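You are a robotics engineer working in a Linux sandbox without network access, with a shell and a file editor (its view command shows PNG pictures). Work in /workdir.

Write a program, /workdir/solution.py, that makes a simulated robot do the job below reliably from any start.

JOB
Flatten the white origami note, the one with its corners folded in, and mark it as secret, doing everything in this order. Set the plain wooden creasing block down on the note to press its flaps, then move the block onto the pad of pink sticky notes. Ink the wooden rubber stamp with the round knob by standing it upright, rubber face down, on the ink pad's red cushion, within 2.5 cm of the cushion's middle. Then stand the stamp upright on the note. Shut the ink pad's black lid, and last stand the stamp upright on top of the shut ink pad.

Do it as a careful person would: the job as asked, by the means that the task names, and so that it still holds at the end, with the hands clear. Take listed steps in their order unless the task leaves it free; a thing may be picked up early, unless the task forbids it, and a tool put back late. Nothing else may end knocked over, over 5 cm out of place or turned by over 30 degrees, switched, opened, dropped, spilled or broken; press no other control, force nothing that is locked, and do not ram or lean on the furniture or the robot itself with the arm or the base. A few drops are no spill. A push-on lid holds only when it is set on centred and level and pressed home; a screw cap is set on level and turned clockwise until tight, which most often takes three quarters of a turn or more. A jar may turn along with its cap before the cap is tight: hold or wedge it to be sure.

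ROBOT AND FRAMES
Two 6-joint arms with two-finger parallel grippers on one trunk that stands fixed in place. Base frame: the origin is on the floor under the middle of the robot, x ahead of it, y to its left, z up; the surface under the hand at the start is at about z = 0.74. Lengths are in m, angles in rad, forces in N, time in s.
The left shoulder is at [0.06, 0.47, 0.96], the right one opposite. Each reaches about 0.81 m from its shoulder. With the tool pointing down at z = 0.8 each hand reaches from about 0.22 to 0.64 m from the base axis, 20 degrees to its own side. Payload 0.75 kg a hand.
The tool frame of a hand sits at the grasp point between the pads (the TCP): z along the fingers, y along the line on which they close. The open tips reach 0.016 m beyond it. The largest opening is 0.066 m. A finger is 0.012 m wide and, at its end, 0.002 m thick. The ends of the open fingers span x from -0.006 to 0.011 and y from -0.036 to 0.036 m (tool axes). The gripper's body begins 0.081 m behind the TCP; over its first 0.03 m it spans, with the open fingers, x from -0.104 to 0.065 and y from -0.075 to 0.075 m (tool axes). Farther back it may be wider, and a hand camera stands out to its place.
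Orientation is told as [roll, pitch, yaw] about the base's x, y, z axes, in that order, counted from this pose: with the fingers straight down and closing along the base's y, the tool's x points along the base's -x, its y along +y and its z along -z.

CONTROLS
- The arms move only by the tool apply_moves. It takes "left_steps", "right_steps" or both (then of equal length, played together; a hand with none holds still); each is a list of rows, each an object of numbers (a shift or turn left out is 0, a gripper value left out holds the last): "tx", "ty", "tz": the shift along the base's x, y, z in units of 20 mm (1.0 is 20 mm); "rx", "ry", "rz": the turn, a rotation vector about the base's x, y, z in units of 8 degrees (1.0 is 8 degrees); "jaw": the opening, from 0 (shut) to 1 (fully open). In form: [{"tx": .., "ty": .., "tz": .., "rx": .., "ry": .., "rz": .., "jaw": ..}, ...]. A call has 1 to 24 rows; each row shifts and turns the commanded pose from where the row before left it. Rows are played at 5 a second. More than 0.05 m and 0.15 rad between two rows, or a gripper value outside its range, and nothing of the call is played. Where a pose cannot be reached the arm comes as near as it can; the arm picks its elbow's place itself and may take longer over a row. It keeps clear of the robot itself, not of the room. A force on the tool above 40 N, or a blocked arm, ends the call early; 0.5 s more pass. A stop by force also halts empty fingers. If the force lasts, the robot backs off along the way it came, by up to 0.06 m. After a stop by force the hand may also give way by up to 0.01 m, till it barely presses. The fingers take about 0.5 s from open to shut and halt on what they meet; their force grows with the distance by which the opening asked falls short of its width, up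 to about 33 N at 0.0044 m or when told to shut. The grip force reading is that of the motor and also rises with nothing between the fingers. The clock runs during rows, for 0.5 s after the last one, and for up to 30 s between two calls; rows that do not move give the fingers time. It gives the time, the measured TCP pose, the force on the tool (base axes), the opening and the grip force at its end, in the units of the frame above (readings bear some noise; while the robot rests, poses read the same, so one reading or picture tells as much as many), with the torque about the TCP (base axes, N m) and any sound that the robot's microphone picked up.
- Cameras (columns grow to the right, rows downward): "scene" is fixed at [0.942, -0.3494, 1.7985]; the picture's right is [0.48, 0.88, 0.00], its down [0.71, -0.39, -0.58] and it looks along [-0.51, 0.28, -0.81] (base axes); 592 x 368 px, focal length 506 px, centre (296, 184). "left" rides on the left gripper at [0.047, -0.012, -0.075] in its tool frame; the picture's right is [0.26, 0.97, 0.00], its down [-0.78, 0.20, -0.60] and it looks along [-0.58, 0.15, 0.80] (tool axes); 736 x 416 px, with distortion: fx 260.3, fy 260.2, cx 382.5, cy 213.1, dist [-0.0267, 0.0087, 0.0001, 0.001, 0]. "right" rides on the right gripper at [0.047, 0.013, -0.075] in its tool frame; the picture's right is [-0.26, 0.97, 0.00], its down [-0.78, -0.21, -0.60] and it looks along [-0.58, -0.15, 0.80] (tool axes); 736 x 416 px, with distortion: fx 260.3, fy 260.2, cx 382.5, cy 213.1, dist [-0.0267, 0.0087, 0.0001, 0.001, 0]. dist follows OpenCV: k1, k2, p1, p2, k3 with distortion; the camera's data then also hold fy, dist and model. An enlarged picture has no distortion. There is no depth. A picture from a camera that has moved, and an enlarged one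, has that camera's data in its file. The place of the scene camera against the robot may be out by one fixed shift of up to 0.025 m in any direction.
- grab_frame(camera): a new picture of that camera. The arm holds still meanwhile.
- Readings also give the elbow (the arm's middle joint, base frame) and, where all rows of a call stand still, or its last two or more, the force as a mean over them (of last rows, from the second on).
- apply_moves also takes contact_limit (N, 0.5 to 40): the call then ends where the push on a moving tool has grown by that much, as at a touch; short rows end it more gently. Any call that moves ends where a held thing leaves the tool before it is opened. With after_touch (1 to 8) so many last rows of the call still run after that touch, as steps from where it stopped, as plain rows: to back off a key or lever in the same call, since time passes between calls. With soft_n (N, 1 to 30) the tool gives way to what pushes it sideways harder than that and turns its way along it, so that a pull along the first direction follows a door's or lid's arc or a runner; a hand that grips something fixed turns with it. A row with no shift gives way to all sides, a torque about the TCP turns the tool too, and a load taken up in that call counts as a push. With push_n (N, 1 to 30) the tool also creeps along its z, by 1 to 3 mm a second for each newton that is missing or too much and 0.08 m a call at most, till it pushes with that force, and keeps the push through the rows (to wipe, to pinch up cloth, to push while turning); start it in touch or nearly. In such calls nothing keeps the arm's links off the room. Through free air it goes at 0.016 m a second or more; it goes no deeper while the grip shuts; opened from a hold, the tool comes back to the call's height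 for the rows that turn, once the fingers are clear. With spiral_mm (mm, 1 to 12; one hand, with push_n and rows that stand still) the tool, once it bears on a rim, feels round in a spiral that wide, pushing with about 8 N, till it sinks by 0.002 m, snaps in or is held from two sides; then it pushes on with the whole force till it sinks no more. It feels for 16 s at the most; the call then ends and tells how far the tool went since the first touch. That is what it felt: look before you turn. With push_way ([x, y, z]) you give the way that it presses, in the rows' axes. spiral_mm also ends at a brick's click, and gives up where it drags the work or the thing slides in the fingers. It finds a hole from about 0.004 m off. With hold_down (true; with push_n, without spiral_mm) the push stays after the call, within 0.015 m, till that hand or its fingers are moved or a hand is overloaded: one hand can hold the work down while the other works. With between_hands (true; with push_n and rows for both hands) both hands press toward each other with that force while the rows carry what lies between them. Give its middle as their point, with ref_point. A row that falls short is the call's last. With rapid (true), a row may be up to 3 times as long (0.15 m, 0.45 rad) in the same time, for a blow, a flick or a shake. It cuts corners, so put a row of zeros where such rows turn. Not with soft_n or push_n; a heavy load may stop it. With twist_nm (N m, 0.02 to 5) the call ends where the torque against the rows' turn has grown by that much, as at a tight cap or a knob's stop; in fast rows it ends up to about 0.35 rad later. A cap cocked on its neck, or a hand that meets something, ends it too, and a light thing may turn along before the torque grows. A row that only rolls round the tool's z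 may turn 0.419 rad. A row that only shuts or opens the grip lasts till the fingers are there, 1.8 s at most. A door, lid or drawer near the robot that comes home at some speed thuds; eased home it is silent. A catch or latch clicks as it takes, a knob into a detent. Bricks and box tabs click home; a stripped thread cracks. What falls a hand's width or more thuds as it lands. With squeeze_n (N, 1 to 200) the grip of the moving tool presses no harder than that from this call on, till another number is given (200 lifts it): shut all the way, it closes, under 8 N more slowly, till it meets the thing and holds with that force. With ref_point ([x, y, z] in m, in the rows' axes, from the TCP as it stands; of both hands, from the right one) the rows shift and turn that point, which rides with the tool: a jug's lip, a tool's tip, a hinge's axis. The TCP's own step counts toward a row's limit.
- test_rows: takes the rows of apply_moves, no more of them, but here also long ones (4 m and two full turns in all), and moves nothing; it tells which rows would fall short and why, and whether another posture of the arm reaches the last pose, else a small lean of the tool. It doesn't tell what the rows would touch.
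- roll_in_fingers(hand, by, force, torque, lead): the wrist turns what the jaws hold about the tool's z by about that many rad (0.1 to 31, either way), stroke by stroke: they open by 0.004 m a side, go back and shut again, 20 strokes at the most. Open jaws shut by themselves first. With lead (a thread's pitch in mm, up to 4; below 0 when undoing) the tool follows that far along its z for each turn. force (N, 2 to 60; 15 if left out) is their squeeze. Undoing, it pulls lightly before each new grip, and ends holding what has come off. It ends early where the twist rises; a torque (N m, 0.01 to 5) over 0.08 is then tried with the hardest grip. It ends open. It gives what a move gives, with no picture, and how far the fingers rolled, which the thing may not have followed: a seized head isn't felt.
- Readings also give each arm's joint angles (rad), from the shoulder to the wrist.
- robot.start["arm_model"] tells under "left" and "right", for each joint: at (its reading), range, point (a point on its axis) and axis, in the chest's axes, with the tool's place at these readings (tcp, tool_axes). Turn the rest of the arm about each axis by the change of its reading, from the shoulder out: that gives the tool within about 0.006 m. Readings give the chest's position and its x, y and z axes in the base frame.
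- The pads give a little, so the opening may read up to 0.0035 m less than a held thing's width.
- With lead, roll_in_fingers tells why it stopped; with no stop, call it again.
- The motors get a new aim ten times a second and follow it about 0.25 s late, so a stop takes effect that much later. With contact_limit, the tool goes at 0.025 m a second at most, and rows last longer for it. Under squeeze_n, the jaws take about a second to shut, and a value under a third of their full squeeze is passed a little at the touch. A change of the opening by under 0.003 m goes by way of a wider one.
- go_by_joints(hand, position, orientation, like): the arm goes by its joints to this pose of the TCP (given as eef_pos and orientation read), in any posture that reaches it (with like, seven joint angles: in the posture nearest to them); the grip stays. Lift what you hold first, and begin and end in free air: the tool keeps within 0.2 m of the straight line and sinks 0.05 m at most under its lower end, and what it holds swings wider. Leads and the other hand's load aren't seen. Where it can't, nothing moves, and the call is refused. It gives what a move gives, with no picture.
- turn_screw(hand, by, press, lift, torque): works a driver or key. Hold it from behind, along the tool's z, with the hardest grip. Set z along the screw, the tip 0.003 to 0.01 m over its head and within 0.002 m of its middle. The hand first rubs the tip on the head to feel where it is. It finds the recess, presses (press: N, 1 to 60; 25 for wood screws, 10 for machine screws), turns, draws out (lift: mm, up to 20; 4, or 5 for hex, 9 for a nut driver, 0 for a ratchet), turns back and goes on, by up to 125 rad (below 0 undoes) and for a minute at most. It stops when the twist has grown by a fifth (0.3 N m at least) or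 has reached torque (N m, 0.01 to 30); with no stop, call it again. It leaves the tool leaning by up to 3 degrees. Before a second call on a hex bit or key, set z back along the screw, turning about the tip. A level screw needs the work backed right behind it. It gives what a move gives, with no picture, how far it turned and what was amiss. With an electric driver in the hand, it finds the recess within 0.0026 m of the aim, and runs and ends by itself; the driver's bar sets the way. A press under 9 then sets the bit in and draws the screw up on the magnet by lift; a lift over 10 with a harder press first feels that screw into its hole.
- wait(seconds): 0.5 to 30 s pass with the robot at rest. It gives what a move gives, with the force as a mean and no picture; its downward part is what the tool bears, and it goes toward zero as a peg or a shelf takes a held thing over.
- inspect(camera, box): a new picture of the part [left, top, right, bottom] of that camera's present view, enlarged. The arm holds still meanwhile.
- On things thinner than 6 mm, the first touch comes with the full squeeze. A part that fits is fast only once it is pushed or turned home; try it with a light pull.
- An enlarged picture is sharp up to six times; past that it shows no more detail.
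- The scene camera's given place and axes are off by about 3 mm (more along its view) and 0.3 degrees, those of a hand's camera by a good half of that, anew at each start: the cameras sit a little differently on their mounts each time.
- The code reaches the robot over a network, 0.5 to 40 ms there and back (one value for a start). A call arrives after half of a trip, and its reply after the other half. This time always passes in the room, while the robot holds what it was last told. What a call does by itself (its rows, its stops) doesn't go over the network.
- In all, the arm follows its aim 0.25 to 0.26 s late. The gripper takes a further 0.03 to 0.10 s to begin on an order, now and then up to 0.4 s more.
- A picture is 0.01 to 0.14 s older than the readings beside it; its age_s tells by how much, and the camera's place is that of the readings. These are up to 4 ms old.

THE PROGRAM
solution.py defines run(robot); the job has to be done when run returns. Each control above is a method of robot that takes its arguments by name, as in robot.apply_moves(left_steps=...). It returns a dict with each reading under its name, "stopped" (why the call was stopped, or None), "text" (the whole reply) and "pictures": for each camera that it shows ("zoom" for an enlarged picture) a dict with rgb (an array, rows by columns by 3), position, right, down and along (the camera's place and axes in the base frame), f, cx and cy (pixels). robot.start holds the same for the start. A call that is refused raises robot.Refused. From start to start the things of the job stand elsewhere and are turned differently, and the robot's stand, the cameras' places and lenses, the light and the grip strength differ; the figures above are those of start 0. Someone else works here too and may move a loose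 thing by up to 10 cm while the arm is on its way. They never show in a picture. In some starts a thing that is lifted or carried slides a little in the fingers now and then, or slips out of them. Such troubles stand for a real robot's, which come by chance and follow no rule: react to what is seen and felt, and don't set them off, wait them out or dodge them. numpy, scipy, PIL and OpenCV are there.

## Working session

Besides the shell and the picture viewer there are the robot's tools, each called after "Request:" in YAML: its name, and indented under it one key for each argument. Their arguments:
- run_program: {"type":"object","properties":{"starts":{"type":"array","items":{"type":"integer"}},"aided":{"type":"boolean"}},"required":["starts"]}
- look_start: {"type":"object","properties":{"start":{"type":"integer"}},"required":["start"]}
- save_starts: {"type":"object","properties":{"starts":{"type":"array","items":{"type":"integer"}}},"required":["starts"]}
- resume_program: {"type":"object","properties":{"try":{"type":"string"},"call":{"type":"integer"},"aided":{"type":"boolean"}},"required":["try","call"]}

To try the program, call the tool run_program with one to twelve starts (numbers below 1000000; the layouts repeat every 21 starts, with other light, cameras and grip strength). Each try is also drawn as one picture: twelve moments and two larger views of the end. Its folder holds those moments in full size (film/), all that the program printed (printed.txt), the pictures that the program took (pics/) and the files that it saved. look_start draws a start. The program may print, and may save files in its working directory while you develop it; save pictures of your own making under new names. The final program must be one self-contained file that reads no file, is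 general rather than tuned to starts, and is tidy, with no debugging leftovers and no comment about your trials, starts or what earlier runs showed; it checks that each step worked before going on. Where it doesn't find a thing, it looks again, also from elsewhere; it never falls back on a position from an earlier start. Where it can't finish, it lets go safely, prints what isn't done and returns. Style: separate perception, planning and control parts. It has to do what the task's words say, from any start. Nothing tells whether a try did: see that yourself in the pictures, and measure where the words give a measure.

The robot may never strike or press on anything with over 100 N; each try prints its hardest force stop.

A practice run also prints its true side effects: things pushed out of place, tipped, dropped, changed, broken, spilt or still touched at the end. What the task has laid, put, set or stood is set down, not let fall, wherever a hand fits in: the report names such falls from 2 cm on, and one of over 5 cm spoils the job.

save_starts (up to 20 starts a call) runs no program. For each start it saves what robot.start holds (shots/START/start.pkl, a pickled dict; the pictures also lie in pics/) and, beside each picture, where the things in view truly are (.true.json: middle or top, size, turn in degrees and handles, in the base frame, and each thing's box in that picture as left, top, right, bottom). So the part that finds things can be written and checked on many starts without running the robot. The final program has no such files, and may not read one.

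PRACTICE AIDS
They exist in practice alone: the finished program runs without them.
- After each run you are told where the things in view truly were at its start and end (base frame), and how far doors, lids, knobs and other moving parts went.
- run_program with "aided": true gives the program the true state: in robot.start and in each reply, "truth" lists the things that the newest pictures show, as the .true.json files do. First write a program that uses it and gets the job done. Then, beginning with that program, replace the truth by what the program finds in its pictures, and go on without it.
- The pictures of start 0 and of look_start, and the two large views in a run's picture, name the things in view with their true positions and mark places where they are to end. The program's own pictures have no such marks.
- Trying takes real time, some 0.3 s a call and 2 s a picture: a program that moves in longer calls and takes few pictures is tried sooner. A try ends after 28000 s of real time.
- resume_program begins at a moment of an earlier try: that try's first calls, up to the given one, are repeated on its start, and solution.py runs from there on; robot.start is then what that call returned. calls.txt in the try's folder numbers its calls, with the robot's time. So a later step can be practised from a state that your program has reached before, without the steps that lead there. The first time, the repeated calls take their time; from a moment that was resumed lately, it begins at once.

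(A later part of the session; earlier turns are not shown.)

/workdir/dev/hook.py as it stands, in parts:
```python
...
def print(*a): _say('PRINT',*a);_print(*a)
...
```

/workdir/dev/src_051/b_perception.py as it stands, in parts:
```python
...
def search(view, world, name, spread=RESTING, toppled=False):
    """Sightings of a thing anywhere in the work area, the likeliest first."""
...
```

```bash
cd /workdir; sed -n 380,734p src/b_perception.py
```

```text
    rated = [(votes(world.poses[name]), world.poses[name])] if name in world.poses else [(0, None)]
    if rated[0][0] < 2.5:
        rated += [(votes(sighting.pose), sighting.pose) for view in views
                  for sighting in search(view, world, name)[:2] if sighting.sure]
    most, pose = max(rated, key=lambda entry: entry[0])
    return pose if most > 2 * SURE else None


def find_in_hand(view, world, name, tool, grasp):
    """Look for a held thing; `grasp` is the tool's pose in the thing's frame as last known."""
    view = view.suited_to(carry(tool, [0, 0, 0.02]))
    shape, ranked = world.shape(name), []
    swings = np.arange(-90, 91, 7.5) if name == STAMP else np.arange(-30, 31, 7.5)
    for swing, slide in product(swings, (-0.005, 0, 0.005, 0.01)):
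        pose = tool @ shift(0, 0, slide) @ turn(Y, swing * DEG) @ inv(grasp)
        matches = match_edges(view, shape, pose, [], 5, 70)
        ranked.append((matches.weights.sum() * matches.fill / 70 - 0.001 * abs(swing), pose))
    ranked.sort(key=lambda entry: -entry[0])
    guesses = [tool @ inv(grasp)] + [pose for _, pose in ranked[:4]]
    return max((refine(view, shape, pose, [], IN_HAND, tool, (9, 7, 5, 4, 3, 3)) for pose in guesses),
               key=lambda sighting: sighting.score)


def pot_evidence(view, feet):
    """For each foot point, how clearly the view shows the rim and the sides of a pencil pot standing there."""
    toward = np.arctan2(*(view.eye - feet)[:, 1::-1].T)[:, None]
    rim, front = np.linspace(0, 2 * np.pi, 20, endpoint=False), np.linspace(-1.1, 1.1, 5)
    side = np.arccos(np.minimum(POT_RADIUS / norm((view.eye - feet)[:, :2], axis=1), 1))[:, None]
    angles = toward + np.hstack([np.tile(np.r_[rim, front], (len(feet), 1)), side * np.repeat([-1, 1], 4)])
    heights = POT_HEIGHT * np.r_[np.ones(20), np.zeros(5), np.tile([0.2, 0.4, 0.6, 0.8], 2)]
    around = np.stack([np.cos(angles), np.sin(angles), np.zeros_like(angles)], axis=-1)
    points = feet[:, None] + (POT_RADIUS - 0.001) * around + heights[:, None] * [0, 0, 1]
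    tangents = np.cross([0, 0, 1], around)
    tangents[:, 25:] = 0, 0, 1
    pixels = view.project(points).reshape(-1, 2)
    normals = (view.project(points + 0.001 * tangents).reshape(-1, 2) - pixels)[:, ::-1] * [1, -1]
    direction = np.round(np.arctan2(normals[:, Y], normals[:, X]) / np.pi * EDGE_DIRECTIONS).astype(int)
    slack = 2 * int(0.002 * view.scale(feet.mean(0))) + 3
    edges = np.array([cv2.GaussianBlur(cv2.dilate(layer, np.ones((slack, slack))), (3, 3), 0) for layer in view.edges])
    column, row = np.clip(np.round(pixels), 0, view.size - 1).astype(int).T
    along, crosswise = (edges[(direction + quarter) % EDGE_DIRECTIONS, row, column].reshape(angles.shape) / 255
                        for quarter in (0, EDGE_DIRECTIONS // 2))
    strength = np.minimum(along - 0.5 * crosswise, 0.35) / 0.35
    shown = view.shows(feet + [0, 0, POT_HEIGHT], []) * view.frames(points).mean(1)
    return (strength * view.frames(points)).mean(1) * (shown > 0), shown


def find_pencil_pot(views, world):
    """The pose of the one tall obstacle on the desk; None if there is none."""
    feet = work_grid(0.005, DESK_Z).reshape(-1, 3)
    for pose in world.poses.values():
        feet = feet[norm(feet[:, :2] - pose[:2, 3], axis=1) > 0.045]
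    scores, batches = np.zeros(len(feet)), 8
    for first in range(batches):
        strength, shown = np.sum([pot_evidence(view, feet[first::batches]) for view in views], axis=0)
        scores[first::batches] = (strength + 0.2) / (shown + 1)
    return shift(*feet[scores.argmax()]) if scores.max() > 0.3 else None


def seen_through(view, points):
    """Whether the view shows none of the pencils' colours at each point or close around it."""
    width = 2 * int(0.008 * view.scale(points.mean(0))) + 1
    vivid = cv2.blur(np.max([view.colours[colour] for colour in ("red", "yellow", "blue")], axis=0), (width, width))
    column, row = np.clip(np.round(view.project(points)), 0, view.size - 1).astype(int).T
    return view.shows(points, []) & (vivid[row, column] < 10)


def pot_solids(views, pose):
    """The pot, and the room taken by every way of leaning out of it that no view rules out for a pencil."""
    heights = np.append(np.linspace(POT_HEIGHT, PENCIL_HEIGHT - 0.03, 8), PENCIL_HEIGHT)
    pencil = np.column_stack([0.49 * heights - 0.023, np.zeros_like(heights), heights])
    pencils = spread_over(pose @ turn(Z, np.arange(0, 360, 10) * DEG), pencil)
    painted = pencils[:, :-1].reshape(-1, 3)
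    possible = np.all([seen_through(view, painted).reshape(len(pencils), -1).mean(1) < 0.6 for view in views], axis=0)
    possible |= np.roll(possible, 1) | np.roll(possible, -1) | ~possible.any()
    ends = pencils[possible][:, [0, -1]].reshape(-1, 1, 3)
    return [lathe(((POT_RADIUS, 0), (POT_RADIUS, POT_HEIGHT)), 12).moved(pose),
            Convex((ends + slab(0.008, 0.008, -0.004, 0.004).corners).reshape(-1, 3))]


@dataclass
class Shot:
    """A picture as it was taken: the camera's name, its pose by the readings, and both arms' state."""
    camera: str
    view: View
    read_pose: np.ndarray
    postures: dict
    openings: dict


class Calibration:
    """The zero errors of the arms' joints and the error in the scene camera's pose."""
    JOINT_SPREAD = np.array([2, 1, 1.5, 4, 4, 4]) * DEG
    SCENE_SPREAD = np.array([0.015, 0.015, 0.015, 0.005, 0.005, 0.005])
    PLAY = np.array([0.0015, 0.0015, 0.0015, 0.004, 0.004, 0.004])

    def __init__(self, chains):
        self.chains = chains
        self.offsets = {side: np.zeros(6) for side in chains}
        self.scene_error = np.zeros(6)
        self.doubt = 0.025

    def correction(self, side, posture):
        """Takes a pose on a hand from where it is read to where it is."""
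        true, read = self.chains[side].tool([posture + self.offsets[side], posture])
        return true @ inv(read)

    def camera_pose(self, shot):
        if shot.camera == "scene":
            return shot.read_pose @ twist(self.scene_error)
        return self.correction(shot.camera, shot.postures[shot.camera]) @ shot.read_pose

    def view(self, shot):
        """The shot's view, with the camera and the robot where they truly are."""
        shot.view.pose = self.camera_pose(shot)
        shot.view.robot_parts = []
        for side, chain in self.chains.items():
            solids = chain.solids(shot.postures[side] + self.offsets[side], shot.openings[side])
            own = side == shot.camera
            shot.view.robot_parts += [solid.grown(0.002 if own else self.doubt) for solid in solids]
        return shot.view

    def fit(self, shots, world):
        """Adjust the errors and the things' poses till all pictures agree; gives each arm's agreement."""
        for side in self.chains:
            own = [shot for shot in shots if shot.camera == side]
            rated = []
            for offsets in [self._offsets_from(shot, world) for shot in own]:
                self.offsets[side] = offsets
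                rated.append((np.mean([self._agreement(shot, world) for shot in own]), offsets))
            self.offsets[side] = max(rated, key=lambda entry: entry[0])[1]
        for reach in (12, 8, 5, 3):
            self._adjust(shots, world, reach)
        self.doubt = 0.008
        return {side: np.mean([self._agreement(shot, world) for shot in shots if shot.camera == side])
                for side in self.chains}

    @staticmethod
    def _layout(view, world):
        """All things before a camera, as one shape in the base frame."""
        return [(colour, [solid.moved(pose) for solid in solids]) for name, pose in world.poses.items()
                if view.frames(pose[:3, 3], border=-150) for colour, solids in world.shape(name)]

    def _agreement(self, shot, world):
        view = self.view(shot)
        layout = self._layout(view, world)
        if not layout:
            return 0.0
        found = refine(view, layout, np.eye(4), [], self.PLAY * 2, view.pose, (8, 5, 3), 300)
        return found.support * ramp(found.fill, 0.1, 0.4)

    def _offsets_from(self, shot, world):
        """Joint errors that make one hand picture agree with the layout."""
        side, posture = shot.camera, shot.postures[shot.camera]
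        self.offsets[side] = np.zeros(6)
        view, tool = self.view(shot), self.chains[side].tool(posture)
        layout = self._layout(view, world)
        if not layout:
            return np.zeros(6)
        wrist = tool @ shift(0, 0, -self.chains[side].hand)
        swing, roll = np.arange(-12, 12.1, 1) * DEG, np.arange(-16, 16.1, 1) * DEG
        poses = (wrist @ turn(Z, roll[:, None, None]) @ turn(X, swing[:, None]) @ turn(Y, swing) @ inv(wrist))
        poses = poses.reshape(-1, 4, 4)
        scores = np.zeros(len(poses))
        for colour, points, normals in outline(view, layout, np.eye(4), 160):
            batches = (view.project(spread_over(batch, points)).swapaxes(0, 1) for batch in np.array_split(poses, 16))
            scores += np.concatenate([outline_evidence(view, colour, pixels, normals, 4) for pixels in batches])
        guesses = []
        for _ in range(4):
            guesses.append(poses[scores.argmax()])
            scores[abs(poses - guesses[-1])[:, :3, :3].max((1, 2)) < 3.5 * DEG] = -np.inf
        found = max((refine(view, layout, pose, [], LOOSE, tool, (14, 11, 8, 6, 4, 3), 300) for pose in guesses),
                    key=lambda sighting: sighting.support * sighting.shown * sighting.fill)
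        offsets = self.chains[side].solve(inv(found.pose) @ tool) - posture
        return np.clip(offsets, -4 * self.JOINT_SPREAD, 4 * self.JOINT_SPREAD)

    def _adjust(self, shots, world, reach):
        """One round of a joint least-squares fit to the edges within so many pixels of the outlines."""
        sides, poses = list(self.chains), dict(world.poses)
        matched = []
        for shot in shots:
            view, seen = self.view(shot), {}
            for name, pose in poses.items():
                if view.frames(pose[:3, 3], border=-150):
                    matches = match_edges(view, world.shape(name), pose, world.solids(without=(name, NOTE)), reach, 60)
                    if matches.fill > 0.2 and matches.weights.sum() > 0.5 * len(matches.weights) + 3:
                        seen[name] = matches
            matched.append(seen)

        def misses(values):
            errors = values[3 * len(poses):].reshape(-1, 6)
            for (name, pose), (x, y, yaw) in zip(poses.items(), values.reshape(-1, 3)):
                world.poses[name] = shift(x, y, 0) @ pose @ turn(Z, yaw)
            self.scene_error, self.offsets = errors[0].copy(), dict(zip(sides, errors[1:3].copy()))
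            rows = [errors[0] / self.SCENE_SPREAD, errors[1:3] / self.JOINT_SPREAD, errors[3:] / self.PLAY]
            for shot, seen, play in zip(shots, matched, errors[3:]):
                shot.view.pose = self.camera_pose(shot) @ twist(play * (shot.camera != "scene"))
                for name, matches in seen.items():
                    pixels = matches.misses(shot.view, world.poses[name])
                    rows.append(matches.weights * np.arcsinh(4 * pixels / reach) * reach / 8)
            return np.concatenate([row.ravel() for row in rows])

        start = np.concatenate([np.zeros(3 * len(poses)), self.scene_error, *self.offsets.values(),
                                np.zeros(6 * len(shots))])
        misses(least_squares(misses, start, x_scale=0.01, max_nfev=3).x)


ZOOM_FIELD = {NOTE: 0.32, PAD: 0.2, STICKY: 0.14, STAMP: 0.14, BLOCK: 0.14, POT: 0.22}
LID_ANGLES = np.r_[0, 30:181:10] * DEG


class Eyes:
    """Keeps the world in step with what the cameras show."""

    def __init__(self, rig, world):
        self.shoot, self.calibration, self.world = rig.shoot, rig.calibration, world

    def view(self, camera):
        return self.calibration.view(self.shoot(camera))

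    def zoom(self, shot, name, pose):
        """An enlarged picture of a thing's place in a shot."""
        view, middle = self.calibration.view(shot), carry(pose, [0, 0, 0.025])
        height = np.clip(view.scale(middle) * ZOOM_FIELD[name], view.size[Y] / 6, view.size[Y])
        half = view.size * height / view.size[Y] / 2
        centre = np.clip(view.project(middle), half, view.size - half)
        return self.shoot(shot.camera, np.append(centre - half, centre + half))

    def confirm(self, view, name, spread=RESTING):
        """Whether the view shows a thing about where it should be; if so, its pose is brought up to date."""
        if name not in self.world.poses:
            return False
        sighting = track(view, self.world, name, spread)
        if sighting.sure:
            self.world.poses[name] = sighting.pose
        return sighting.sure

    def seek(self, shot, name, upright=False):
        """Search a shot for a thing and check the likely places enlarged. Gives the enlargement that shows it."""
        spread = RESTING if shot.camera == "scene" else NEAR_HAND
        lies = (False, True) if name in (BLOCK, STAMP) and not upright else (False,)
        best, pose, proof = SURE, None, None
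        for candidate in search(self.calibration.view(shot), self.world, name, spread)[:4]:
            if best < CONVINCING and candidate.score > 0.25:
                closer = self.zoom(shot, name, candidate.pose)
                for toppled in lies:
                    found = search_at(self.calibration.view(closer), self.world, name, candidate.pose, spread, toppled)
                    score = found.score - surprise(self.world, name, found.pose)
                    if score > best and (found.shown > 0.55 or found.score > 0.95):
                        best, pose, proof = score, found.pose, closer
                    if best > 1:
                        break
        if proof:
            self.world.poses[name] = pose
        return proof

    def cross_check(self, shots):
        """Find the pencil pot and what is still missing; the wooden things, easily mistaken, need two witnesses."""
        views = [self.calibration.view(shot) for shot in shots]
        pot = find_pencil_pot(views, self.world)
        if pot is not None:
            closer = self.calibration.view(self.zoom(self.shoot("scene"), POT, pot @ shift(0, 0, 0.08)))
            self.world.clutter = pot_solids(views + [closer], pot)
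        for name in [name for name in THINGS if name in (STAMP, BLOCK) or name not in self.world.poses]:
            self.world.poses[name] = consensus(views, self.world, name)
            if self.world.poses[name] is None:
                del self.world.poses[name]

    def locate(self, name, side=None):
        """Find a thing, first by a hand's camera if one is near. False if no camera shows it from where it stands."""
        near = self.shoot(side) if side else None
        if name == NOTE and name in self.world.poses:
            self.read_note_colour(filter(None, (self.shoot("scene"), near)))
        if near and self.confirm(self.calibration.view(near), name, NEAR_HAND):
            return True
        scene = self.shoot("scene")
        known = self.world.poses.get(name)
        found = (known is not None and self.confirm(self.calibration.view(self.zoom(scene, name, known)), name)
                 or known is not None and name in (NOTE, STICKY) and self.glimpse(name, side) > 0.15
                 or self.seek(scene, name) or near and self.seek(near, name)
                 or known is not None and name == PAD and self.read_lid(side))
        if found and near:
            self.confirm(self.calibration.view(near), name, NEAR_HAND)
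        return bool(found)

    def close_up(self, camera, name):
        """A camera's enlarged view of a thing's last place."""
        return self.calibration.view(self.zoom(self.shoot(camera), name, self.world.poses[name]))

    def close_views(self, name, side):
        """Views of a thing's last place: the scene camera's enlarged, and that of a hand if one is near."""
        views = [self.close_up("scene", name)] + ([self.view(side)] if side else [])
        return [view.suited_to(self.world.poses[name][:3, 3]) for view in views]

    def glimpse(self, name, side):
        """How far the little that shows of a hidden thing speaks for (above 0) or against its last place."""
        pose, solids = self.world.settled(name), self.world.solids(without=(name, NOTE))
        seen = [refine(view, self.world.shape(name), pose, solids, NEAR_HAND) for view in self.close_views(name, side)]
        fitting = sum(part.shown * part.support for part in seen if part.fill > 0.2 and gap(part.pose, pose) < 0.012)
        return 4 * fitting - 3 * sum(part.shown for part in seen)

    def review(self):
        """Find again whatever the scene camera no longer shows at its place; gives what is still missing."""
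        view, missing = self.view("scene"), [name for name in THINGS if name not in self.world.poses]
        for name, pose in list(self.world.poses.items()):
            seen = refine(view, self.world.shape(name), pose, self.world.solids(without=(name, NOTE)), RESTING)
            if seen.shown > 0.4 and (not seen.sure or gap(seen.pose, pose) > 0.008) and not self.locate(name):
                missing.append(name)
        return missing

    def in_hand(self, side, name, tool, grasp):
        """The tool's pose in the frame of the thing that it holds."""
        sighting = find_in_hand(self.view(side), self.world, name, tool, grasp)
        return inv(sighting.pose) @ tool if sighting.sure else grasp

    def read_lid(self, side=None):
        """Bring the lid's angle up to date; False if it cannot be seen."""
        pose, solids = self.world.settled(PAD), self.world.solids(without=(PAD, NOTE))
        views = self.close_views(PAD, side)
        scores = np.array([[refine(view, pad_shape(angle), pose, solids, NEAR_HAND, reaches=(14, 10, 7, 5, 3)).score
                            for view in views] for angle in LID_ANGLES])
        best = (scores.mean(1) + 0.05 * np.isclose(LID_ANGLES, self.world.lid_angle)).argmax()
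        if scores[best].max() > SURE:
            self.world.lid_angle = LID_ANGLES[best]
        return scores[best].max() > SURE

    def read_block_side(self, views):
        """See which of its faces the block lies on; False if the views do not show it at its last place."""
        pose, solids = self.world.settled(BLOCK), self.world.solids(without=(BLOCK, NOTE))
        place, rated = pose @ inv(nearest_rest(BLOCK, pose)), []
        for rest, heading in product(resting_poses(BLOCK, False) + resting_poses(BLOCK, True), (0, np.pi)):
            guesses = [(SHAPES[BLOCK], place @ turn(Z, heading) @ rest)]
            seen = [best_resting_fit(view, guesses, solids, 0.015, NEAR_HAND) for view in views]
            support = np.average([part.support for part in seen], weights=[part.shown ** 2 + 0.01 for part in seen])
            rated.append((support - 0.02 * (lean(rest) > 0), max(seen, key=lambda part: part.score).pose))
        support, pose = max(rated, key=lambda entry: entry[0])
        if support > SURE:
            self.world.poses[BLOCK] = pose
        return support > SURE

    def read_note_colour(self, shots):
        """See whether the note has taken the ink's colour."""
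        spots, votes = carry(self.world.poses[NOTE], NOTE_SHEET.skin(0.02)), {"white": 0, "inked": 0}
        for view in map(self.calibration.view, shots):
            shown = view.shows(spots, self.world.solids(without=(NOTE,)))
            for colour in votes:
                votes[colour] += view.colour_at(colour, view.project(spots)[None])[0] @ shown
        if max(votes.values()) > 5:
            self.world.note_colour = max(votes, key=votes.get)

    def bare_desk(self, spots):
        """For each spot, the share of its surroundings that the scene camera shows as bare desk."""
        view = self.view("scene")
        around = spots[:, None] + [(x, y, 0) for x, y in product(np.linspace(-0.05, 0.05, 7), repeat=2)]
        return (view.colour_at("desk", view.project(around)) * view.frames(around)).mean(1)
```

```bash
cd /workdir; cat dev/x_peel.py; cat dev/hook.py; ls runs | tail -30
```

```text
_steps=Job.steps
def _s(s):
    s.world.note_colour='inked'
    if s.rig.robot.start['clock']>250: s.world.lid_angle=0.0
    return [_steps(s)[i] for i in (0,6)]
Job.steps=_s
_wrap(Planner,'hold_down',lambda r,c,s,*a:_say('PIN',None if r is None else (_mm(carry(inv(s.world.poses[NOTE]),r[:3,3])),np.round(r[:3,2],2))))


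# ---- development trace ----
import pickle as _pk, time as _tm, traceback as _tb, copy as _cp
_L=[];_T={};_F=[];_st={'n':0,'pic':0,'clock':0}
def _say(*a): _F.append(f"{_st['clock']:6.1f} c{_st['n']} p{_st['pic']} "+' '.join(str(x) for x in a))
def _mm(v): return np.round(np.asarray(v)*1e3,1).tolist()
def _dg(v): return np.round(np.degrees(v),1).tolist()
def _tp(t):
    if 'own_corners' in t:
        oc=np.array(t['own_corners']);x=oc[2]-oc[3];yaw=np.arctan2(x[1],x[0]);m=(oc[2]+oc[3])/2
        if (np.array(t['centre'])-m)@turn(Z,yaw)[:3,1]<0: yaw+=np.pi
        return shift(m[0],m[1],0.74)@turn(Z,yaw)@shift(0,.001,0)
    return shift(t['centre'][0],t['centre'][1],t['foot_top_z'][0])@turn(Z,t['yaw']*DEG)
def _err(n,p):
    if n not in _T or p is None: return ''
    t=_tp(_T[n]);sym={STICKY:90,STAMP:180}.get(n,360)
    return f"err {_mm(p[:3,3]-t[:3,3])} yaw {(np.degrees(turn_between(t,p)[2])+sym/2)%sym-sym/2:.0f} lean {np.degrees(lean(p)):.0f}/{_T[n].get('tilt')}"
def _wrap(o,n,post=None,pre=None):
    f=o[n] if isinstance(o,dict) else getattr(o,n)
    def g(*a,**k):
        c=pre(*a,**k) if pre else None
        t=_tm.process_time();r=f(*a,**k);_st['dt']=_tm.process_time()-t
        if post:
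            try: post(r,c,*a,**k)
            except Exception: _say('HOOK',_tb.format_exc())
        return r
    if isinstance(o,dict): o[n]=g
    else: setattr(o,n,g)
def _call(r,c,s,control,**k):
    _st['n']+=1;_st['clock']=r.get('clock',_st['clock'])
    for t in r.get('truth',[]):
        n=t['name']
        if n in _T and not (n in (BLOCK,STAMP) and any(norm(a.tool[:3,3]-t['centre'])<0.04 and a.opening<0.04 for a in s.arms.values())) and 'centre' in t:
            d=(_tp(t)[:3,3]-_tp(_T[n])[:3,3])[:2] if n==NOTE else np.subtract(t['centre'],_T[n]['centre'])
            if norm(d)>(0.009 if n in(BLOCK,STAMP) else 0.0039) and (n in THINGS or n in('pencil pot','eraser','tape dispenser','pencil')): _say('MOVED',n,_mm(d),control)
        _T[n]=t
    if r.get('pictures'): _st['pic']+=1
    _L.append(dict(kind='call',control=control,args=k,reply={x:y for x,y in r.items() if x not in('truth','pictures')},slack={h:a.slack.copy() for h,a in s.arms.items()},ctx=_st.get('ctx'),truth={n:_T[n] for n in THINGS if n in _T}))
    snd=[(x,y) for x,y in r.items() if 'sound' in x or 'hear' in x]
    if snd or r.get('stopped'): _say('EVENT',snd,r.get('stopped'))
_wrap(Rig,'call',_call)
def _shoot(r,c,s,camera,part=None):
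    r.view.tag=(_st['pic'],camera+('Z' if part is not None else ''))
    _L.append(dict(kind='shot',id=_st['pic'],camera=camera,rgb=r.view.rgb,focal=r.view.focal,centre=r.view.centre,read_pose=r.read_pose,postures=r.postures,openings=r.openings,truth=dict(_T)))
_wrap(Rig,'shoot',_shoot)
def _vs(v): return dict(id=v.tag[0],pose=v.pose,parts=[(x.corners,x.planes,x.radius) for x in v.robot_parts])
def _ws(w): return dict(poses=dict(w.poses),lid=w.lid_angle,colour=w.note_colour,clutter=[x.corners for x in w.clutter])
def _sg(fn):
    def post(r,c,view,world,name,*a,**k):
        _st['depth']-=1
        if _st['depth'] or not hasattr(view,'tag'): return
        _L.append(dict(kind=fn,view=_vs(view),world=_ws(world),name=name,a=a,k=k,res=(r.pose,r.support,r.fill,r.shown)))
        if fn!='search_at' or view.tag[1][-1]=='Z': _say('  ',fn,view.tag,name[-5:],f'{r.score:.2f} (s{r.support:.2f} f{r.fill:.2f} v{r.shown:.2f})',_err(name,r.pose),'T' if k.get('toppled') else '',
            f"d {_mm((inv(a[0])@r.pose@a[1])[:3,3])} {_dg(turn_between(np.eye(4),inv(a[0])@r.pose@a[1]))}" if fn=='find_in_hand' else '','' if r.sure else 'UNSURE')
    def pre(*a,**k): _st['depth']=_st.get('depth',0)+1
    _wrap(globals(),fn,post,pre)
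for _n in('track','search_at','find_in_hand'): _sg(_n)
def _fol(r,c,s,p,pace,**k):
    t=s.chain.tool(np.atleast_2d(p)[-1]);_L.append(dict(kind='follow',side=s.side,target=np.atleast_2d(p)[-1]-s.offsets,start=c[1],end=s.reading))
    _say('    mv',s.side[0],'by',_mm(t[:3,3]-c[0][:3,3]),'miss',_mm(s.tool[:3,3]-t[:3,3]),_dg(norm(turn_between(t,s.tool))),'z',_mm(s.tool[2,3]-.74),'F',s.rig.readings[s.side+'_contact_force'],'op',_mm(s.opening),*k)
_wrap(Arm,'follow',_fol,lambda s,*a,**k:(s.tool,s.reading))
def _under(s,t): return [(_mm(_T[n]['foot_top_z'][0]-.74+t[2,3]-s.tool[2,3]),_T[n]['tilt']) for n in (BLOCK,STAMP) if n in _T and norm(s.tool[:3,3]-_T[n]['centre'])<.04]
_wrap(Arm,'let_go_at',None,lambda s,t,o:_say('LETGO true underside',_under(s,t)))
_wrap(Arm,'dab',None,lambda s,t,b:_say('DAB true underside',_under(s,t)))
_wrap(Arm,'grip_rising',lambda r,c,s,*a:_say('GRIP',_mm(s.opening)))
_wrap(Arm,'set_opening',lambda r,c,s,o,**k:_say('    jaw',s.side[0],o,'->',_mm(s.opening),s.rig.readings[s.side+'_gripper_force'],'drift',_mm(s.tool[:3,3]-c[:3,3])),lambda s,*a,**k:s.tool)
_wrap(Arm,'lower_till_borne',lambda r,c,s,t,**k:(_st.update(ctx=None),_say('   borne at',_mm(s.tool[:3,3]-t[:3,3]))),lambda *a,**k:_st.update(ctx='lower'))
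_wrap(Calibration,'fit',lambda r,c,s,shots,w:_say('CAL',np.round(list(r.values()),2),{h:_dg(o) for h,o in s.offsets.items()},_mm(s.scene_error),f"{_st['dt']:.0f}s",[_err(n,p) for n,p in w.poses.items()]))
_wrap(globals(),'pot_solids',lambda r,c,*a:_say('POT',_mm(r[0].middle[:2]-_T.get('pencil pot',{}).get('centre',[0,0])[:2]),[int(1e3*((r[1].corners-r[0].middle)@turn(Z,a*np.pi/4)[:3,0]).max()) for a in range(8)]))
_wrap(globals(),'consensus',lambda r,c,v,w,n:_say('CONS',n,_err(n,r),r is None,f"{_st['dt']:.0f}s"))
_wrap(Planner,'transfer',lambda r,c,s,n,t,*a,**k:_say('PLAN',n,'->',t,r.side,f'cost {r.cost:.1f} tilt {np.degrees(np.arccos(-r.grasp[2,2])):.0f} side {np.degrees(np.arcsin(r.grasp[2,1])):.0f} x{(r.grasp@[0,0,.008,1])[0]*1e3*(n==BLOCK):.0f}','' if r.stopover is None else f'STOPOVER {_mm(r.stopover[:2,3])}'))
_wrap(Eyes,'read_lid',lambda r,c,s,*a:_say('STATE',a,r,s.world.note_colour,_dg(s.world.lid_angle),_T.get('ink pad lid',{}).get('now')))
_wrap(Eyes,'glimpse',lambda r,c,s,*a:_say('GLIMPSE',a,round(r,2)))
_wrap(globals(),'best_resting_fit',lambda r,c,*a,**k:_st.setdefault('fits',[]).append(r.score))
_wrap(Eyes,'read_block_side',lambda r,c,s,*a:_say('SIDE',_err(BLOCK,s.world.poses[BLOCK]).split(']')[-1],[' '.join(f'{x*100:.0f}' for x in row) for row in np.reshape(_st['fits'],(6,2,-1)).max(1).T],np.round(100*np.reshape(_st['fits'],(6,2,-1)).mean(2).max(1))),lambda *a:_st.update(fits=[]))
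_print=print
def print(*a): _say('PRINT',*a);_print(*a)
_run=run
def run(robot):
    for t in robot.start.get('truth',[]): _T[t['name']]=t
    try: _run(robot)
    except Exception: print(_tb.format_exc())
    _say('END',f'cpu {_tm.process_time():.0f}',__import__('resource').getrusage(0).ru_maxrss//1024,'MB')
    open('trace.txt','w').write('\n'.join(_F)+'\n')
    _pk.dump(dict(log=[{k:v for k,v in e.items() if k!='rgb'} for e in _L],start={k:v for k,v in robot.start.items() if k!='pictures'}),open('log.pkl','wb'))
042_start142
042_start143
042_start144
042_start145
042_start146
043_start137
044_start143
045_start143
046_start105
046_start137
046_start143
046_start60
046_start88
046_start90
047_start105
047_start137
047_start60
047_start63
047_start88
048_start143
049_start143
050_start88
051_start126
051_start137
051_start138
051_start143
051_start58
051_start60
051_start63
051_start88
```

```bash
cd /workdir; grep -n "GLIMPSE\|PIN\|PRINT" runs/051_start126/trace.txt; n=$(grep -n "GLIMPSE" runs/051_start126/trace.txt | grep -e "-1.46" | cut -d: -f1); sed -n "$((n-28)),$((n+50))p" runs/051_start126/trace.txt | cut -c1-200
```

```text
198: 253.0 c216 p102 PRINT Trying again, as the rubber stamp has moved.
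215: 273.5 c234 p110 GLIMPSE ('folded note', 'left') -1.46
219: 278.1 c237 p111 PRINT Trying again, as the right hand has no clear way.
264: 315.2 c279 p138 GLIMPSE ('folded note', 'left') 0.93
 241.8 c204 p96     mv l by [0.0, -0.0, -3.0] miss [0.1, -0.2, 2.1] 0.1 z 33.9 F [-13.5, 10.6, 9.2] op 2.0
 242.8 c205 p96     mv l by [0.0, 0.0, -3.0] miss [0.9, -1.0, 3.6] 0.4 z 34.4 F [-10.0, 6.9, 10.1] op 2.0
 243.5 c206 p96    borne at [2.2, -2.9, 3.1]
 245.3 c207 p96     mv l by [-0.0, -0.0, 85.6] miss [-2.2, 3.6, -3.2] 1.1 z 116.8 F [-0.4, -1.1, -8.3] op 2.0
 246.8 c208 p96     jaw l 0.066 -> 66.0 0.0 drift [1.1, -0.5, 4.2]
 246.8 c211 p99 STATE ('left',) True inked 0.0 -0.0
 246.8 c212 p100 PLAN rubber stamp -> ink pad left cost 0.5 tilt 30 side 0 x-0 
 250.3 c213 p100     mv l by [-202.4, -163.7, -1.0] miss [-0.4, 0.9, -2.5] 0.6 z 117.5 F [-8.3, 18.7, 1.9] op 66.0
 250.3 c214 p101    track (101, 'left') stamp 0.90 (s0.85 f0.65 v0.70) err [-3.1, -4.9, -0.1] yaw -4 lean 0/0   
 253.0 c215 p101     mv l by [6.2, -15.1, -25.3] miss [0.1, 0.2, -1.6] 0.3 z 90.6 F [-12.2, 20.8, 2.4] op 66.0
 253.0 c216 p102    track (102, 'left') stamp 0.90 (s0.85 f0.63 v0.72) err [-6.2, -5.6, -0.0] yaw -7 lean 0/0   
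 253.0 c216 p102 PRINT Trying again, as the rubber stamp has moved.
 254.3 c217 p102     mv l by [-0.0, -0.0, 29.4] miss [2.3, -0.4, -0.6] 0.2 z 119.4 F [0.3, -0.1, -8.4] op 66.0
 258.4 c218 p102     mv l by [25.9, 545.4, 140.6] miss [-3.3, -2.3, 0.2] 0.6 z 260.2 F [0.4, -1.5, -8.4] op 66.0
 258.4 c219 p103 PLAN rubber stamp -> ink pad left cost 0.5 tilt 30 side 0 x-0 
 262.8 c220 p103     mv l by [-33.3, -529.9, -140.2] miss [-0.7, 2.8, 0.4] 0.5 z 120.4 F [-7.8, 19.5, 0.4] op 66.0
 262.8 c221 p104    track (104, 'left') stamp 0.90 (s0.86 f0.63 v0.70) err [-3.3, -4.3, 0.7] yaw -5 lean 0/0   
 264.1 c222 p104     mv l by [10.5, -14.6, -27.5] miss [-0.9, -1.9, 0.5] 0.8 z 93.4 F [-8.1, 18.9, 2.7] op 66.0
 264.1 c223 p105    track (105, 'left') stamp 0.93 (s0.88 f0.63 v0.66) err [-3.3, -2.9, 1.3] yaw -4 lean 0/0   
 265.3 c224 p105     jaw l 0.056 -> 56.0 0.1 drift [1.1, -0.1, -1.5]
 266.5 c225 p105     mv l by [-0.2, 3.3, 0.0] miss [1.5, 0.6, 1.4] 0.2 z 93.2 F [11.6, -24.0, -4.9] op 56.0
 268.2 c226 p105     mv l by [-1.5, -0.6, -34.7] miss [1.2, -0.2, 0.8] 0.1 z 59.3 F [1.6, -3.5, 5.0] op 56.0
 268.2 c227 p106    track (106, 'left') stamp 0.78 (s0.75 f0.42 v0.87) err [-2.4, -4.7, 0.7] yaw -4 lean 0/0   
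 270.2 c228 p106     jaw l 0.034 -> 34.0 0.1 drift [-1.7, 1.1, -5.1]
 271.5 c229 p106 MOVED folded note [12.5, 2.4] apply_moves
 271.5 c229 p106 GRIP 23.5
 273.5 c230 p106     mv l by [4.7, -4.0, 39.5] miss [3.8, -2.2, 5.1] 1.0 z 102.6 F [-0.6, -0.3, -8.5] op 23.5
 273.5 c231 p107    find_in_hand (107, 'left') stamp 0.94 (s0.88 f0.69 v0.76) err [3.6, -12.9, -6.1] yaw 2 lean 7/2  d [-2.7, 0.9, 6.8] [-2.7, -6.3, -4.6] 
 273.5 c234 p110 GLIMPSE ('folded note', 'left') -1.46
 275.9 c235 p110     mv l by [-6.8, 6.6, -27.6] miss [0.4, 0.1, 0.9] 0.1 z 76.0 F [-10.7, 22.8, 1.1] op 23.5
 275.9 c236 p111    find_in_hand (111, 'left') stamp 0.95 (s0.90 f0.72 v0.76) err [-1.2, -8.1, -7.4] yaw 1 lean 1/6  d [-1.0, 0.0, 2.6] [-0.4, 1.2, 0.2] 
 278.1 c237 p111     jaw r 0.002 -> 2.0 0.1 drift [0.0, 0.0, 0.0]
 278.1 c237 p111 PRINT Trying again, as the right hand has no clear way.
 280.4 c238 p111 LETGO true underside [(5.5, 6)]
 281.6 c239 p111     mv l by [-1.4, 1.9, -3.5] miss [0.3, 0.2, -0.6] 0.4 z 72.4 F [11.3, -26.2, -5.6] op 23.5
 283.9 c240 p111 MOVED rubber stamp [-5.0, 3.0, -18.0] apply_moves
 285.2 c241 p111     mv l by [0.0, 0.0, 58.4] miss [1.2, 0.4, 0.0] 0.1 z 120.0 F [1.4, -1.8, -7.4] op 56.5
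 286.4 c242 p111     jaw l 0.066 -> 66.0 0.0 drift [-0.7, -1.6, 4.1]
 288.1 c243 p111     jaw r 0.066 -> 66.0 0.2 drift [0.0, 0.0, 0.0]
 292.3 c244 p111     mv l by [29.3, 538.3, 135.2] miss [-2.3, -0.9, -3.8] 0.4 z 256.2 F [1.4, -1.6, -7.6] op 66.0
 292.3 c248 p115    track (115, 'sceneZ')  note 0.97 (s0.88 f0.90 v0.99) err [-4.7, -2.1, -0.0] yaw -0 lean 0/None   
 292.3 c250 p117    track (117, 'sceneZ') stamp 0.71 (s0.66 f0.50 v0.99) err [-5.0, -0.8, 1.0] yaw -2 lean 0/0   UNSURE
 292.3 c251 p118    search_at (118, 'sceneZ') stamp 0.73 (s0.67 f0.55 v0.99) err [-5.1, -0.9, 1.0] yaw -2 lean 0/0   UNSURE
 292.3 c251 p118    search_at (118, 'sceneZ') stamp 0.54 (s0.49 f0.49 v0.99) err [-31.8, 27.9, 35.7] yaw -81 lean 110/0   UNSURE
 292.3 c252 p119    search_at (119, 'sceneZ') stamp 0.73 (s0.68 f0.56 v0.99) err [-5.1, -0.9, 1.0] yaw -2 lean 0/0   UNSURE
 292.3 c252 p119    search_at (119, 'sceneZ') stamp 0.61 (s0.54 f0.69 v0.99) err [6.4, -14.5, 35.7] yaw -83 lean 110/0   UNSURE
 292.3 c253 p120    search_at (120, 'sceneZ') stamp 0.68 (s0.65 f0.34 v0.85) err [-3.5, -2.0, 1.0] yaw -3 lean 0/0   UNSURE
 292.3 c253 p120    search_at (120, 'sceneZ') stamp 0.21 (s0.18 f0.31 v0.99) err [12.4, -8.6, 35.7] yaw 36 lean 110/0   UNSURE
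 292.3 c255 p122    track (122, 'sceneZ') stamp 0.70 (s0.65 f0.50 v0.99) err [-3.8, -1.7, 1.0] yaw -2 lean 0/0   UNSURE
 292.3 c256 p123    search_at (123, 'sceneZ') stamp 0.71 (s0.66 f0.55 v0.99) err [-5.1, -0.9, 1.0] yaw -2 lean 0/0   UNSURE
 292.3 c256 p123    search_at (123, 'sceneZ') stamp 0.60 (s0.53 f0.69 v0.99) err [6.2, -14.5, 35.7] yaw -83 lean 110/0   UNSURE
 292.3 c257 p124    search_at (124, 'sceneZ') stamp 0.72 (s0.67 f0.55 v0.99) err [-5.2, -0.9, 1.0] yaw -1 lean 0/0   UNSURE
 292.3 c257 p124    search_at (124, 'sceneZ') stamp 0.61 (s0.54 f0.70 v0.99) err [6.2, -14.4, 35.7] yaw -83 lean 110/0   UNSURE
 292.3 c258 p125    search_at (125, 'sceneZ') stamp 0.66 (s0.63 f0.33 v0.82) err [-3.4, -1.7, 1.0] yaw -2 lean 0/0   UNSURE
 292.3 c258 p125    search_at (125, 'sceneZ') stamp 0.20 (s0.17 f0.29 v0.99) err [14.2, -9.9, 35.7] yaw 35 lean 110/0   UNSURE
 292.3 c260 p127    track (127, 'sceneZ') stamp 0.71 (s0.66 f0.50 v0.99) err [-3.8, -1.7, 1.0] yaw -2 lean 0/0   UNSURE
 292.3 c261 p128    search_at (128, 'sceneZ') stamp 0.76 (s0.71 f0.55 v0.99) err [-5.2, -0.7, 1.0] yaw -2 lean 0/0   
 292.3 c261 p128    search_at (128, 'sceneZ') stamp 0.57 (s0.52 f0.49 v0.99) err [-31.4, 27.8, 35.7] yaw -81 lean 110/0   UNSURE
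 292.3 c262 p129    search_at (129, 'sceneZ') stamp 0.72 (s0.66 f0.55 v0.99) err [-5.0, -0.9, 1.0] yaw -2 lean 0/0   UNSURE
 292.3 c262 p129    search_at (129, 'sceneZ') stamp 0.60 (s0.53 f0.69 v0.99) err [6.3, -14.5, 35.7] yaw -12 lean 110/0   UNSURE
 292.3 c263 p130    search_at (130, 'sceneZ') stamp 0.01 (s0.09 f0.05 v0.99) err [81.6, -48.1, 0.0] yaw -68 lean 0/0   UNSURE
 292.3 c263 p130    search_at (130, 'sceneZ') stamp 0.05 (s0.11 f0.17 v0.99) err [24.0, -39.7, 13.9] yaw -54 lean 89/0   UNSURE
 292.3 c264 p131    search_at (131, 'sceneZ') stamp 0.66 (s0.63 f0.34 v0.85) err [-3.3, -1.8, 1.0] yaw -3 lean 0/0   UNSURE
 292.3 c264 p131    search_at (131, 'sceneZ') stamp 0.21 (s0.18 f0.30 v0.99) err [12.4, -8.6, 35.7] yaw 36 lean 110/0   UNSURE
 292.3 c264 p131 PLAN rubber stamp -> ink pad left cost 1.0 tilt 32 side 12 x-0 
 304.1 c265 p131     mv l by [-35.9, -516.1, -136.2] miss [0.3, 2.1, 1.9] 0.4 z 121.9 F [-9.7, 16.7, 1.1] op 66.0
 304.1 c266 p132    track (132, 'left') stamp 0.94 (s0.90 f0.64 v0.77) err [-7.7, -7.2, -0.7] yaw -8 lean 0/0   
 305.5 c267 p132     mv l by [-2.7, -24.5, -30.3] miss [-0.3, -0.5, -1.0] 0.2 z 90.6 F [-10.2, 18.7, 3.0] op 66.0
 305.5 c268 p133    track (133, 'left') stamp 0.98 (s0.94 f0.70 v0.67) err [-8.4, -5.6, 0.0] yaw -8 lean 0/0   
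 306.7 c269 p133     jaw l 0.056 -> 56.0 0.1 drift [-0.2, -1.0, 0.4]
 308.5 c270 p133     mv l by [-0.1, 3.0, -33.7] miss [-0.5, -1.3, 1.2] 0.3 z 58.5 F [2.4, -3.4, 4.7] op 56.0
 308.5 c271 p134    track (134, 'left') stamp 0.95 (s0.90 f0.48 v0.94) err [-8.2, -3.0, 2.0] yaw -1 lean 0/0   
 310.5 c272 p134     mv l by [1.1, 3.7, 0.8] miss [1.4, 1.2, -1.2] 0.5 z 58.1 F [11.6, -19.6, -7.7] op 56.0
 312.1 c273 p134     jaw l 0.034 -> 34.0 0.0 drift [0.1, 1.0, -0.6]
 313.4 c274 p134 GRIP 24.0
 315.2 c275 p134     mv l by [-1.1, -2.1, 36.1] miss [0.8, -0.6, 1.5] 0.1 z 99.0 F [1.7, -4.5, -8.4] op 24.0
 315.2 c276 p135    find_in_hand (135, 'left') stamp 1.01 (s0.97 f0.50 v0.77) err [-7.1, -3.2, 1.0] yaw -0 lean 2/0  d [-3.9, 0.2, 2.1] [-0.2, 1.9, -0.4] 
 315.2 c279 p138 GLIMPSE ('folded note', 'left') 0.93
 319.4 c280 p138     mv l by [213.5, 183.3, -1.0] miss [-1.3, 0.2, 0.3] 0.3 z 98.2 F [-17.3, 9.4, 2.9] op 24.0
```

```bash
cd /workdir; grep -n "MOVED\|PRINT\|PLAN" runs/051_start63/trace.txt | cut -c1-200; n=$(grep -n "MOVED ink pad" runs/051_start63/trace.txt | head -1 | cut -d: -f1); sed -n "$((n-40)),$((n+15))p" runs/051_start63/trace.txt | cut -c1-200
```

```text
23:  41.9 c30 p20 PLAN creasing block -> folded note right cost 0.6 tilt 20 side 0 x0 
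41:  82.4 c49 p27 MOVED creasing block [0.0, 0.0, -14.0] apply_moves
46:  87.0 c56 p31 PLAN creasing block -> sticky notes left cost 2.2 tilt 40 side 0 x0 
77: 130.3 c88 p42 PLAN rubber stamp -> ink pad right cost 3.6 tilt 50 side 0 x-0 
109: 174.4 c122 p53 PLAN rubber stamp -> folded note left cost 3.1 tilt 41 side 12 x-0 
122: 194.6 c135 p56 MOVED ink pad [0.0, -25.0, 0.0] apply_moves
126: 197.7 c137 p56 PRINT Trying again, as the rubber stamp is not held properly.
132: 206.0 c145 p60 PLAN rubber stamp -> folded note left cost 3.6 tilt 32 side 12 x-0 
153: 228.3 c166 p69 MOVED folded note [-3.5, 2.0] apply_moves
160: 231.4 c173 p74 MOVED folded note [-5.0, 3.5] apply_moves
179: 242.3 c194 p89 MOVED rubber stamp [0.0, -2.0, -15.0] apply_moves
192: 260.4 c211 p98 MOVED ink pad [-1.0, -5.0, 0.0] apply_moves
204: 269.2 c224 p104 PLAN rubber stamp -> ink pad left cost 0.9 tilt 30 side 0 x-0 
 140.1 c93 p44    track (44, 'right') stamp 0.99 (s0.97 f0.52 v0.49) err [1.4, -2.8, -2.7] yaw -3 lean 0/0   
 141.3 c94 p44     jaw r 0.056 -> 55.6 0.0 drift [0.6, 0.1, -0.1]
 142.2 c95 p44     mv r by [-0.8, -2.6, 0.0] miss [-0.4, 1.4, -0.9] 0.3 z 92.1 F [-14.1, -14.6, 3.3] op 55.6
 144.0 c96 p44     mv r by [0.4, -1.4, -36.3] miss [-0.5, -0.5, 1.2] 0.4 z 57.1 F [-10.1, -10.7, 6.5] op 55.6
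 144.0 c97 p45    track (45, 'right') stamp 0.96 (s0.92 f0.48 v0.82) err [0.4, -2.2, -2.0] yaw 0 lean 0/0   
 145.4 c98 p45     mv r by [-0.4, 1.1, -0.6] miss [0.8, 0.8, -0.6] 0.4 z 55.8 F [13.3, 15.0, -7.8] op 55.6
 148.1 c99 p45     jaw r 0.034 -> 35.4 0.0 drift [-0.4, -0.3, 0.6]
 149.4 c100 p45 GRIP 24.1
 151.1 c101 p45     mv r by [-0.2, 0.0, 38.2] miss [-1.4, 1.8, 0.2] 0.6 z 97.7 F [12.5, 13.0, -9.2] op 24.1
 151.1 c102 p46    find_in_hand (46, 'right') stamp 0.96 (s0.93 f0.53 v0.66) err [-0.5, -2.2, -0.9] yaw 1 lean 1/1  d [-1.2, -0.1, 0.1] [-0.3, 0.9, -0.4] 
 159.8 c104 p46     mv r by [5.9, 260.6, -2.0] miss [2.0, -1.3, 3.5] 0.6 z 99.2 F [-10.1, -8.6, 6.1] op 24.1
 159.8 c105 p47    find_in_hand (47, 'right') stamp 0.96 (s0.92 f0.54 v0.69) err [0.9, 3.3, 0.3] yaw 1 lean 1/1  d [1.1, -1.1, 0.6] [-0.1, 0.0, -0.4] 
 159.8 c106 p48    track (48, 'right') k pad 0.33 (s0.98 f0.81 v0.19) err [1.4, 3.3, -0.5] yaw 0 lean 0/0   UNSURE
 159.8 c108 p50    track (50, 'sceneZ') k pad 1.03 (s0.99 f0.95 v0.42) err [1.7, 1.0, -0.0] yaw 1 lean 0/0   
 159.8 c108 p50    track (48, 'right') k pad 0.33 (s0.98 f0.81 v0.19) err [1.2, 3.3, -0.4] yaw -0 lean 0/0   UNSURE
 161.7 c109 p50     mv r by [-3.2, 1.0, -18.3] miss [0.9, 0.1, -0.2] 0.2 z 80.7 F [-11.4, -8.6, 5.4] op 24.1
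 163.5 c110 p50     mv r by [0.0, 0.0, -6.0] miss [-0.7, 0.5, 0.8] 0.1 z 75.5 F [-7.5, -7.3, 5.9] op 24.1
 164.4 c111 p50     mv r by [0.0, 0.0, -3.0] miss [-0.2, 0.2, 0.5] 0.2 z 73.0 F [-6.4, -5.8, 6.3] op 24.1
 165.4 c112 p50     mv r by [0.0, 0.0, -3.0] miss [-0.1, -0.0, 0.8] 0.2 z 70.7 F [-7.3, -6.9, 6.7] op 24.1
 166.3 c113 p50     mv r by [0.0, 0.0, -3.0] miss [0.3, 0.2, 2.3] 0.2 z 70.0 F [-12.7, -12.4, 9.2] op 24.1
 167.3 c114 p50     mv r by [0.0, -0.0, -3.0] miss [1.1, 1.2, 4.0] 0.5 z 71.1 F [-6.6, -5.8, 7.8] op 24.1
 168.0 c115 p50    borne at [0.2, 2.7, -2.5]
 170.1 c116 p50     jaw r 0.056 -> 56.0 0.0 drift [0.2, -2.1, -2.2]
 171.5 c117 p50     mv r by [0.0, 0.0, 52.8] miss [-1.8, -0.1, 4.4] 0.2 z 124.4 F [4.7, 4.8, -7.6] op 56.0
 172.8 c118 p50     jaw r 0.066 -> 66.0 0.0 drift [0.3, 1.0, 3.1]
 174.4 c120 p51    track (51, 'right') stamp 0.76 (s1.00 f0.76 v0.27) err [-0.6, 1.5, 1.2] yaw 19 lean 0/0   
 174.4 c121 p52    track (52, 'right') k pad 0.91 (s1.00 f0.87 v0.30) err [0.0, 4.5, -1.1] yaw -1 lean 0/0   
 174.4 c122 p53 PLAN rubber stamp -> folded note left cost 3.1 tilt 41 side 12 x-0 
 180.1 c123 p53     mv r by [-197.5, -639.0, 132.5] miss [1.7, 0.6, -8.9] 0.5 z 251.1 F [-11.4, 5.0, -5.9] op 66.0
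 183.6 c124 p53     mv l by [181.0, -336.6, -144.3] miss [-0.2, -0.1, -4.7] 1.6 z 115.3 F [-14.7, 8.6, 3.5] op 66.0
 183.6 c125 p54    track (54, 'left') stamp 0.96 (s0.94 f0.41 v0.60) err [0.7, 7.5, -2.4] yaw -2 lean 0/0   
 185.4 c126 p54     mv l by [2.9, -13.3, -11.8] miss [-0.2, 0.9, -1.6] 0.2 z 101.9 F [-22.9, 10.4, 2.9] op 66.0
 185.4 c127 p55    track (55, 'left') stamp 0.93 (s0.91 f0.38 v0.56) err [0.6, 9.8, -2.8] yaw -1 lean 0/0   
 186.9 c128 p55     jaw l 0.056 -> 56.0 0.0 drift [0.2, 0.4, 0.9]
 188.6 c129 p55     mv l by [-0.1, 0.9, -34.7] miss [1.7, -1.2, 4.4] 0.9 z 72.5 F [9.5, -4.2, 7.7] op 55.9
 188.6 c130 p56    track (56, 'left') stamp 0.51 (s0.96 f0.24 v0.27) err [0.1, 8.3, -2.9] yaw 15 lean 0/0   UNSURE
 189.7 c131 p56     mv l by [-1.7, 1.2, -4.4] miss [1.7, -0.9, 4.1] 0.8 z 72.2 F [11.5, -2.7, 9.3] op 55.6
 190.6 c132 p56     mv l by [-1.7, 0.9, -4.1] miss [1.5, 0.5, 3.0] 0.5 z 71.0 F [2.3, 2.2, 12.7] op 55.5
 191.6 c133 p56     mv l by [-1.5, -0.5, -3.0] miss [0.9, 0.3, 3.2] 0.3 z 71.3 F [-3.8, 5.2, 13.3] op 55.6
 192.5 c134 p56     mv l by [-0.9, -0.3, -3.2] miss [1.4, 0.5, 3.0] 0.4 z 71.0 F [-3.0, 6.2, 16.8] op 55.8
 194.6 c135 p56 MOVED ink pad [0.0, -25.0, 0.0] apply_moves
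 194.6 c135 p56     jaw l 0.034 -> 33.7 0.0 drift [-7.7, -0.4, -20.1]
 196.0 c136 p56 GRIP 0.0
 197.7 c137 p56     mv l by [5.3, 0.2, 37.4] miss [0.5, -0.7, 0.6] 0.5 z 98.1 F [3.7, -3.5, -7.3] op 0.0
 197.7 c137 p56 PRINT Trying again, as the rubber stamp is not held properly.
 200.4 c139 p56     mv l by [0.0, -0.0, 21.0] miss [-0.1, 1.4, -2.3] 0.4 z 117.7 F [0.0, 0.8, -7.2] op 0.0
 201.9 c140 p56     jaw l 0.066 -> 66.0 0.0 drift [0.9, 0.2, 2.4]
 201.9 c141 p57    track (57, 'left') stamp 0.98 (s0.94 f0.56 v0.69) err [0.8, 11.3, -2.1] yaw -1 lean 0/0   
 206.0 c142 p57     mv l by [-185.8, 347.5, 140.0] miss [-1.2, -2.1, -2.4] 0.7 z 257.6 F [12.4, -3.5, 1.1] op 66.0
 206.0 c145 p60    track (60, 'sceneZ') k pad 0.80 (s0.72 f0.85 v0.96) err [2.3, 1.8, -0.0] yaw -1 lean 0/0   
 206.0 c145 p60 PLAN rubber stamp -> folded note left cost 3.6 tilt 32 side 12 x-0 
 209.9 c146 p60     mv l by [177.0, -357.5, -137.6] miss [0.2, 0.1, 3.1] 0.4 z 123.1 F [-14.6, 11.5, 1.8] op 66.0
 209.9 c147 p61    track (61, 'left') stamp 0.84 (s0.80 f0.52 v0.77) err [1.0, 7.3, -2.7] yaw -5 lean 0/0   
 211.2 c148 p61     mv l by [6.6, -18.4, -20.5] miss [-1.0, -0.1, -2.0] 0.3 z 100.6 F [-17.6, 13.7, 2.2] op 66.0
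 211.2 c149 p62    track (62, 'left') stamp 0.95 (s0.92 f0.50 v0.68) err [0.9, 7.3, -2.7] yaw -7 lean 0/0   
 212.2 c150 p62     jaw l 0.056 -> 56.0 0.1 drift [1.1, -1.0, 0.7]
```

```bash
cd /workdir; cat > dev/reachstat.py <<'E'
import glob,re,numpy as np
rows=[]
for f in sorted(glob.glob('runs/0[2-5]*/trace.txt')):
    L=open(f).read().split('\n')
    for i,l in enumerate(L):
        if 'GRIP' in l:
            j=i-1
            while j>0 and ('MOVED' in L[j]): j-=1
            if ' jaw ' not in L[j]: continue
            drift=re.search(r'drift (\[.*?\])',L[j])
            j-=1;seq=[]
            while j>0 and (' mv ' in L[j] or 'MOVED' in L[j] or 'track' in L[j]):
                m=re.search(r'by (\[.*?\]) miss (\[.*?\])',L[j])
                if m: seq.insert(0,(eval(m[1]),eval(m[2])))
                j-=1
            k=[n for n,(b,m) in enumerate(seq) if b[2]<-20]
            if not k: continue
            seq=seq[k[-1]:]
            rows.append((f,l.split()[0],l.split()[-1],[m for b,m in seq],drift and drift[1]))
print(len(rows))
from collections import Counter
print(Counter(len(r[3]) for r in rows))
for r in rows:
    if len(r[3])>=3 and min(m[2] for m in r[3][:3])>1.5 or np.linalg.norm(r[3][-1])>3.2 and len(r[3])>3: print(r)
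E
python3 dev/reachstat.py
```

```text
288
Counter({1: 165, 2: 109, 3: 9, 4: 3, 5: 2})
('runs/051_start63/trace.txt', '196.0', '0.0', [[1.7, -1.2, 4.4], [1.7, -0.9, 4.1], [1.5, 0.5, 3.0], [0.9, 0.3, 3.2], [1.4, 0.5, 3.0]], '[-7.7, -0.4, -20.1]')
```

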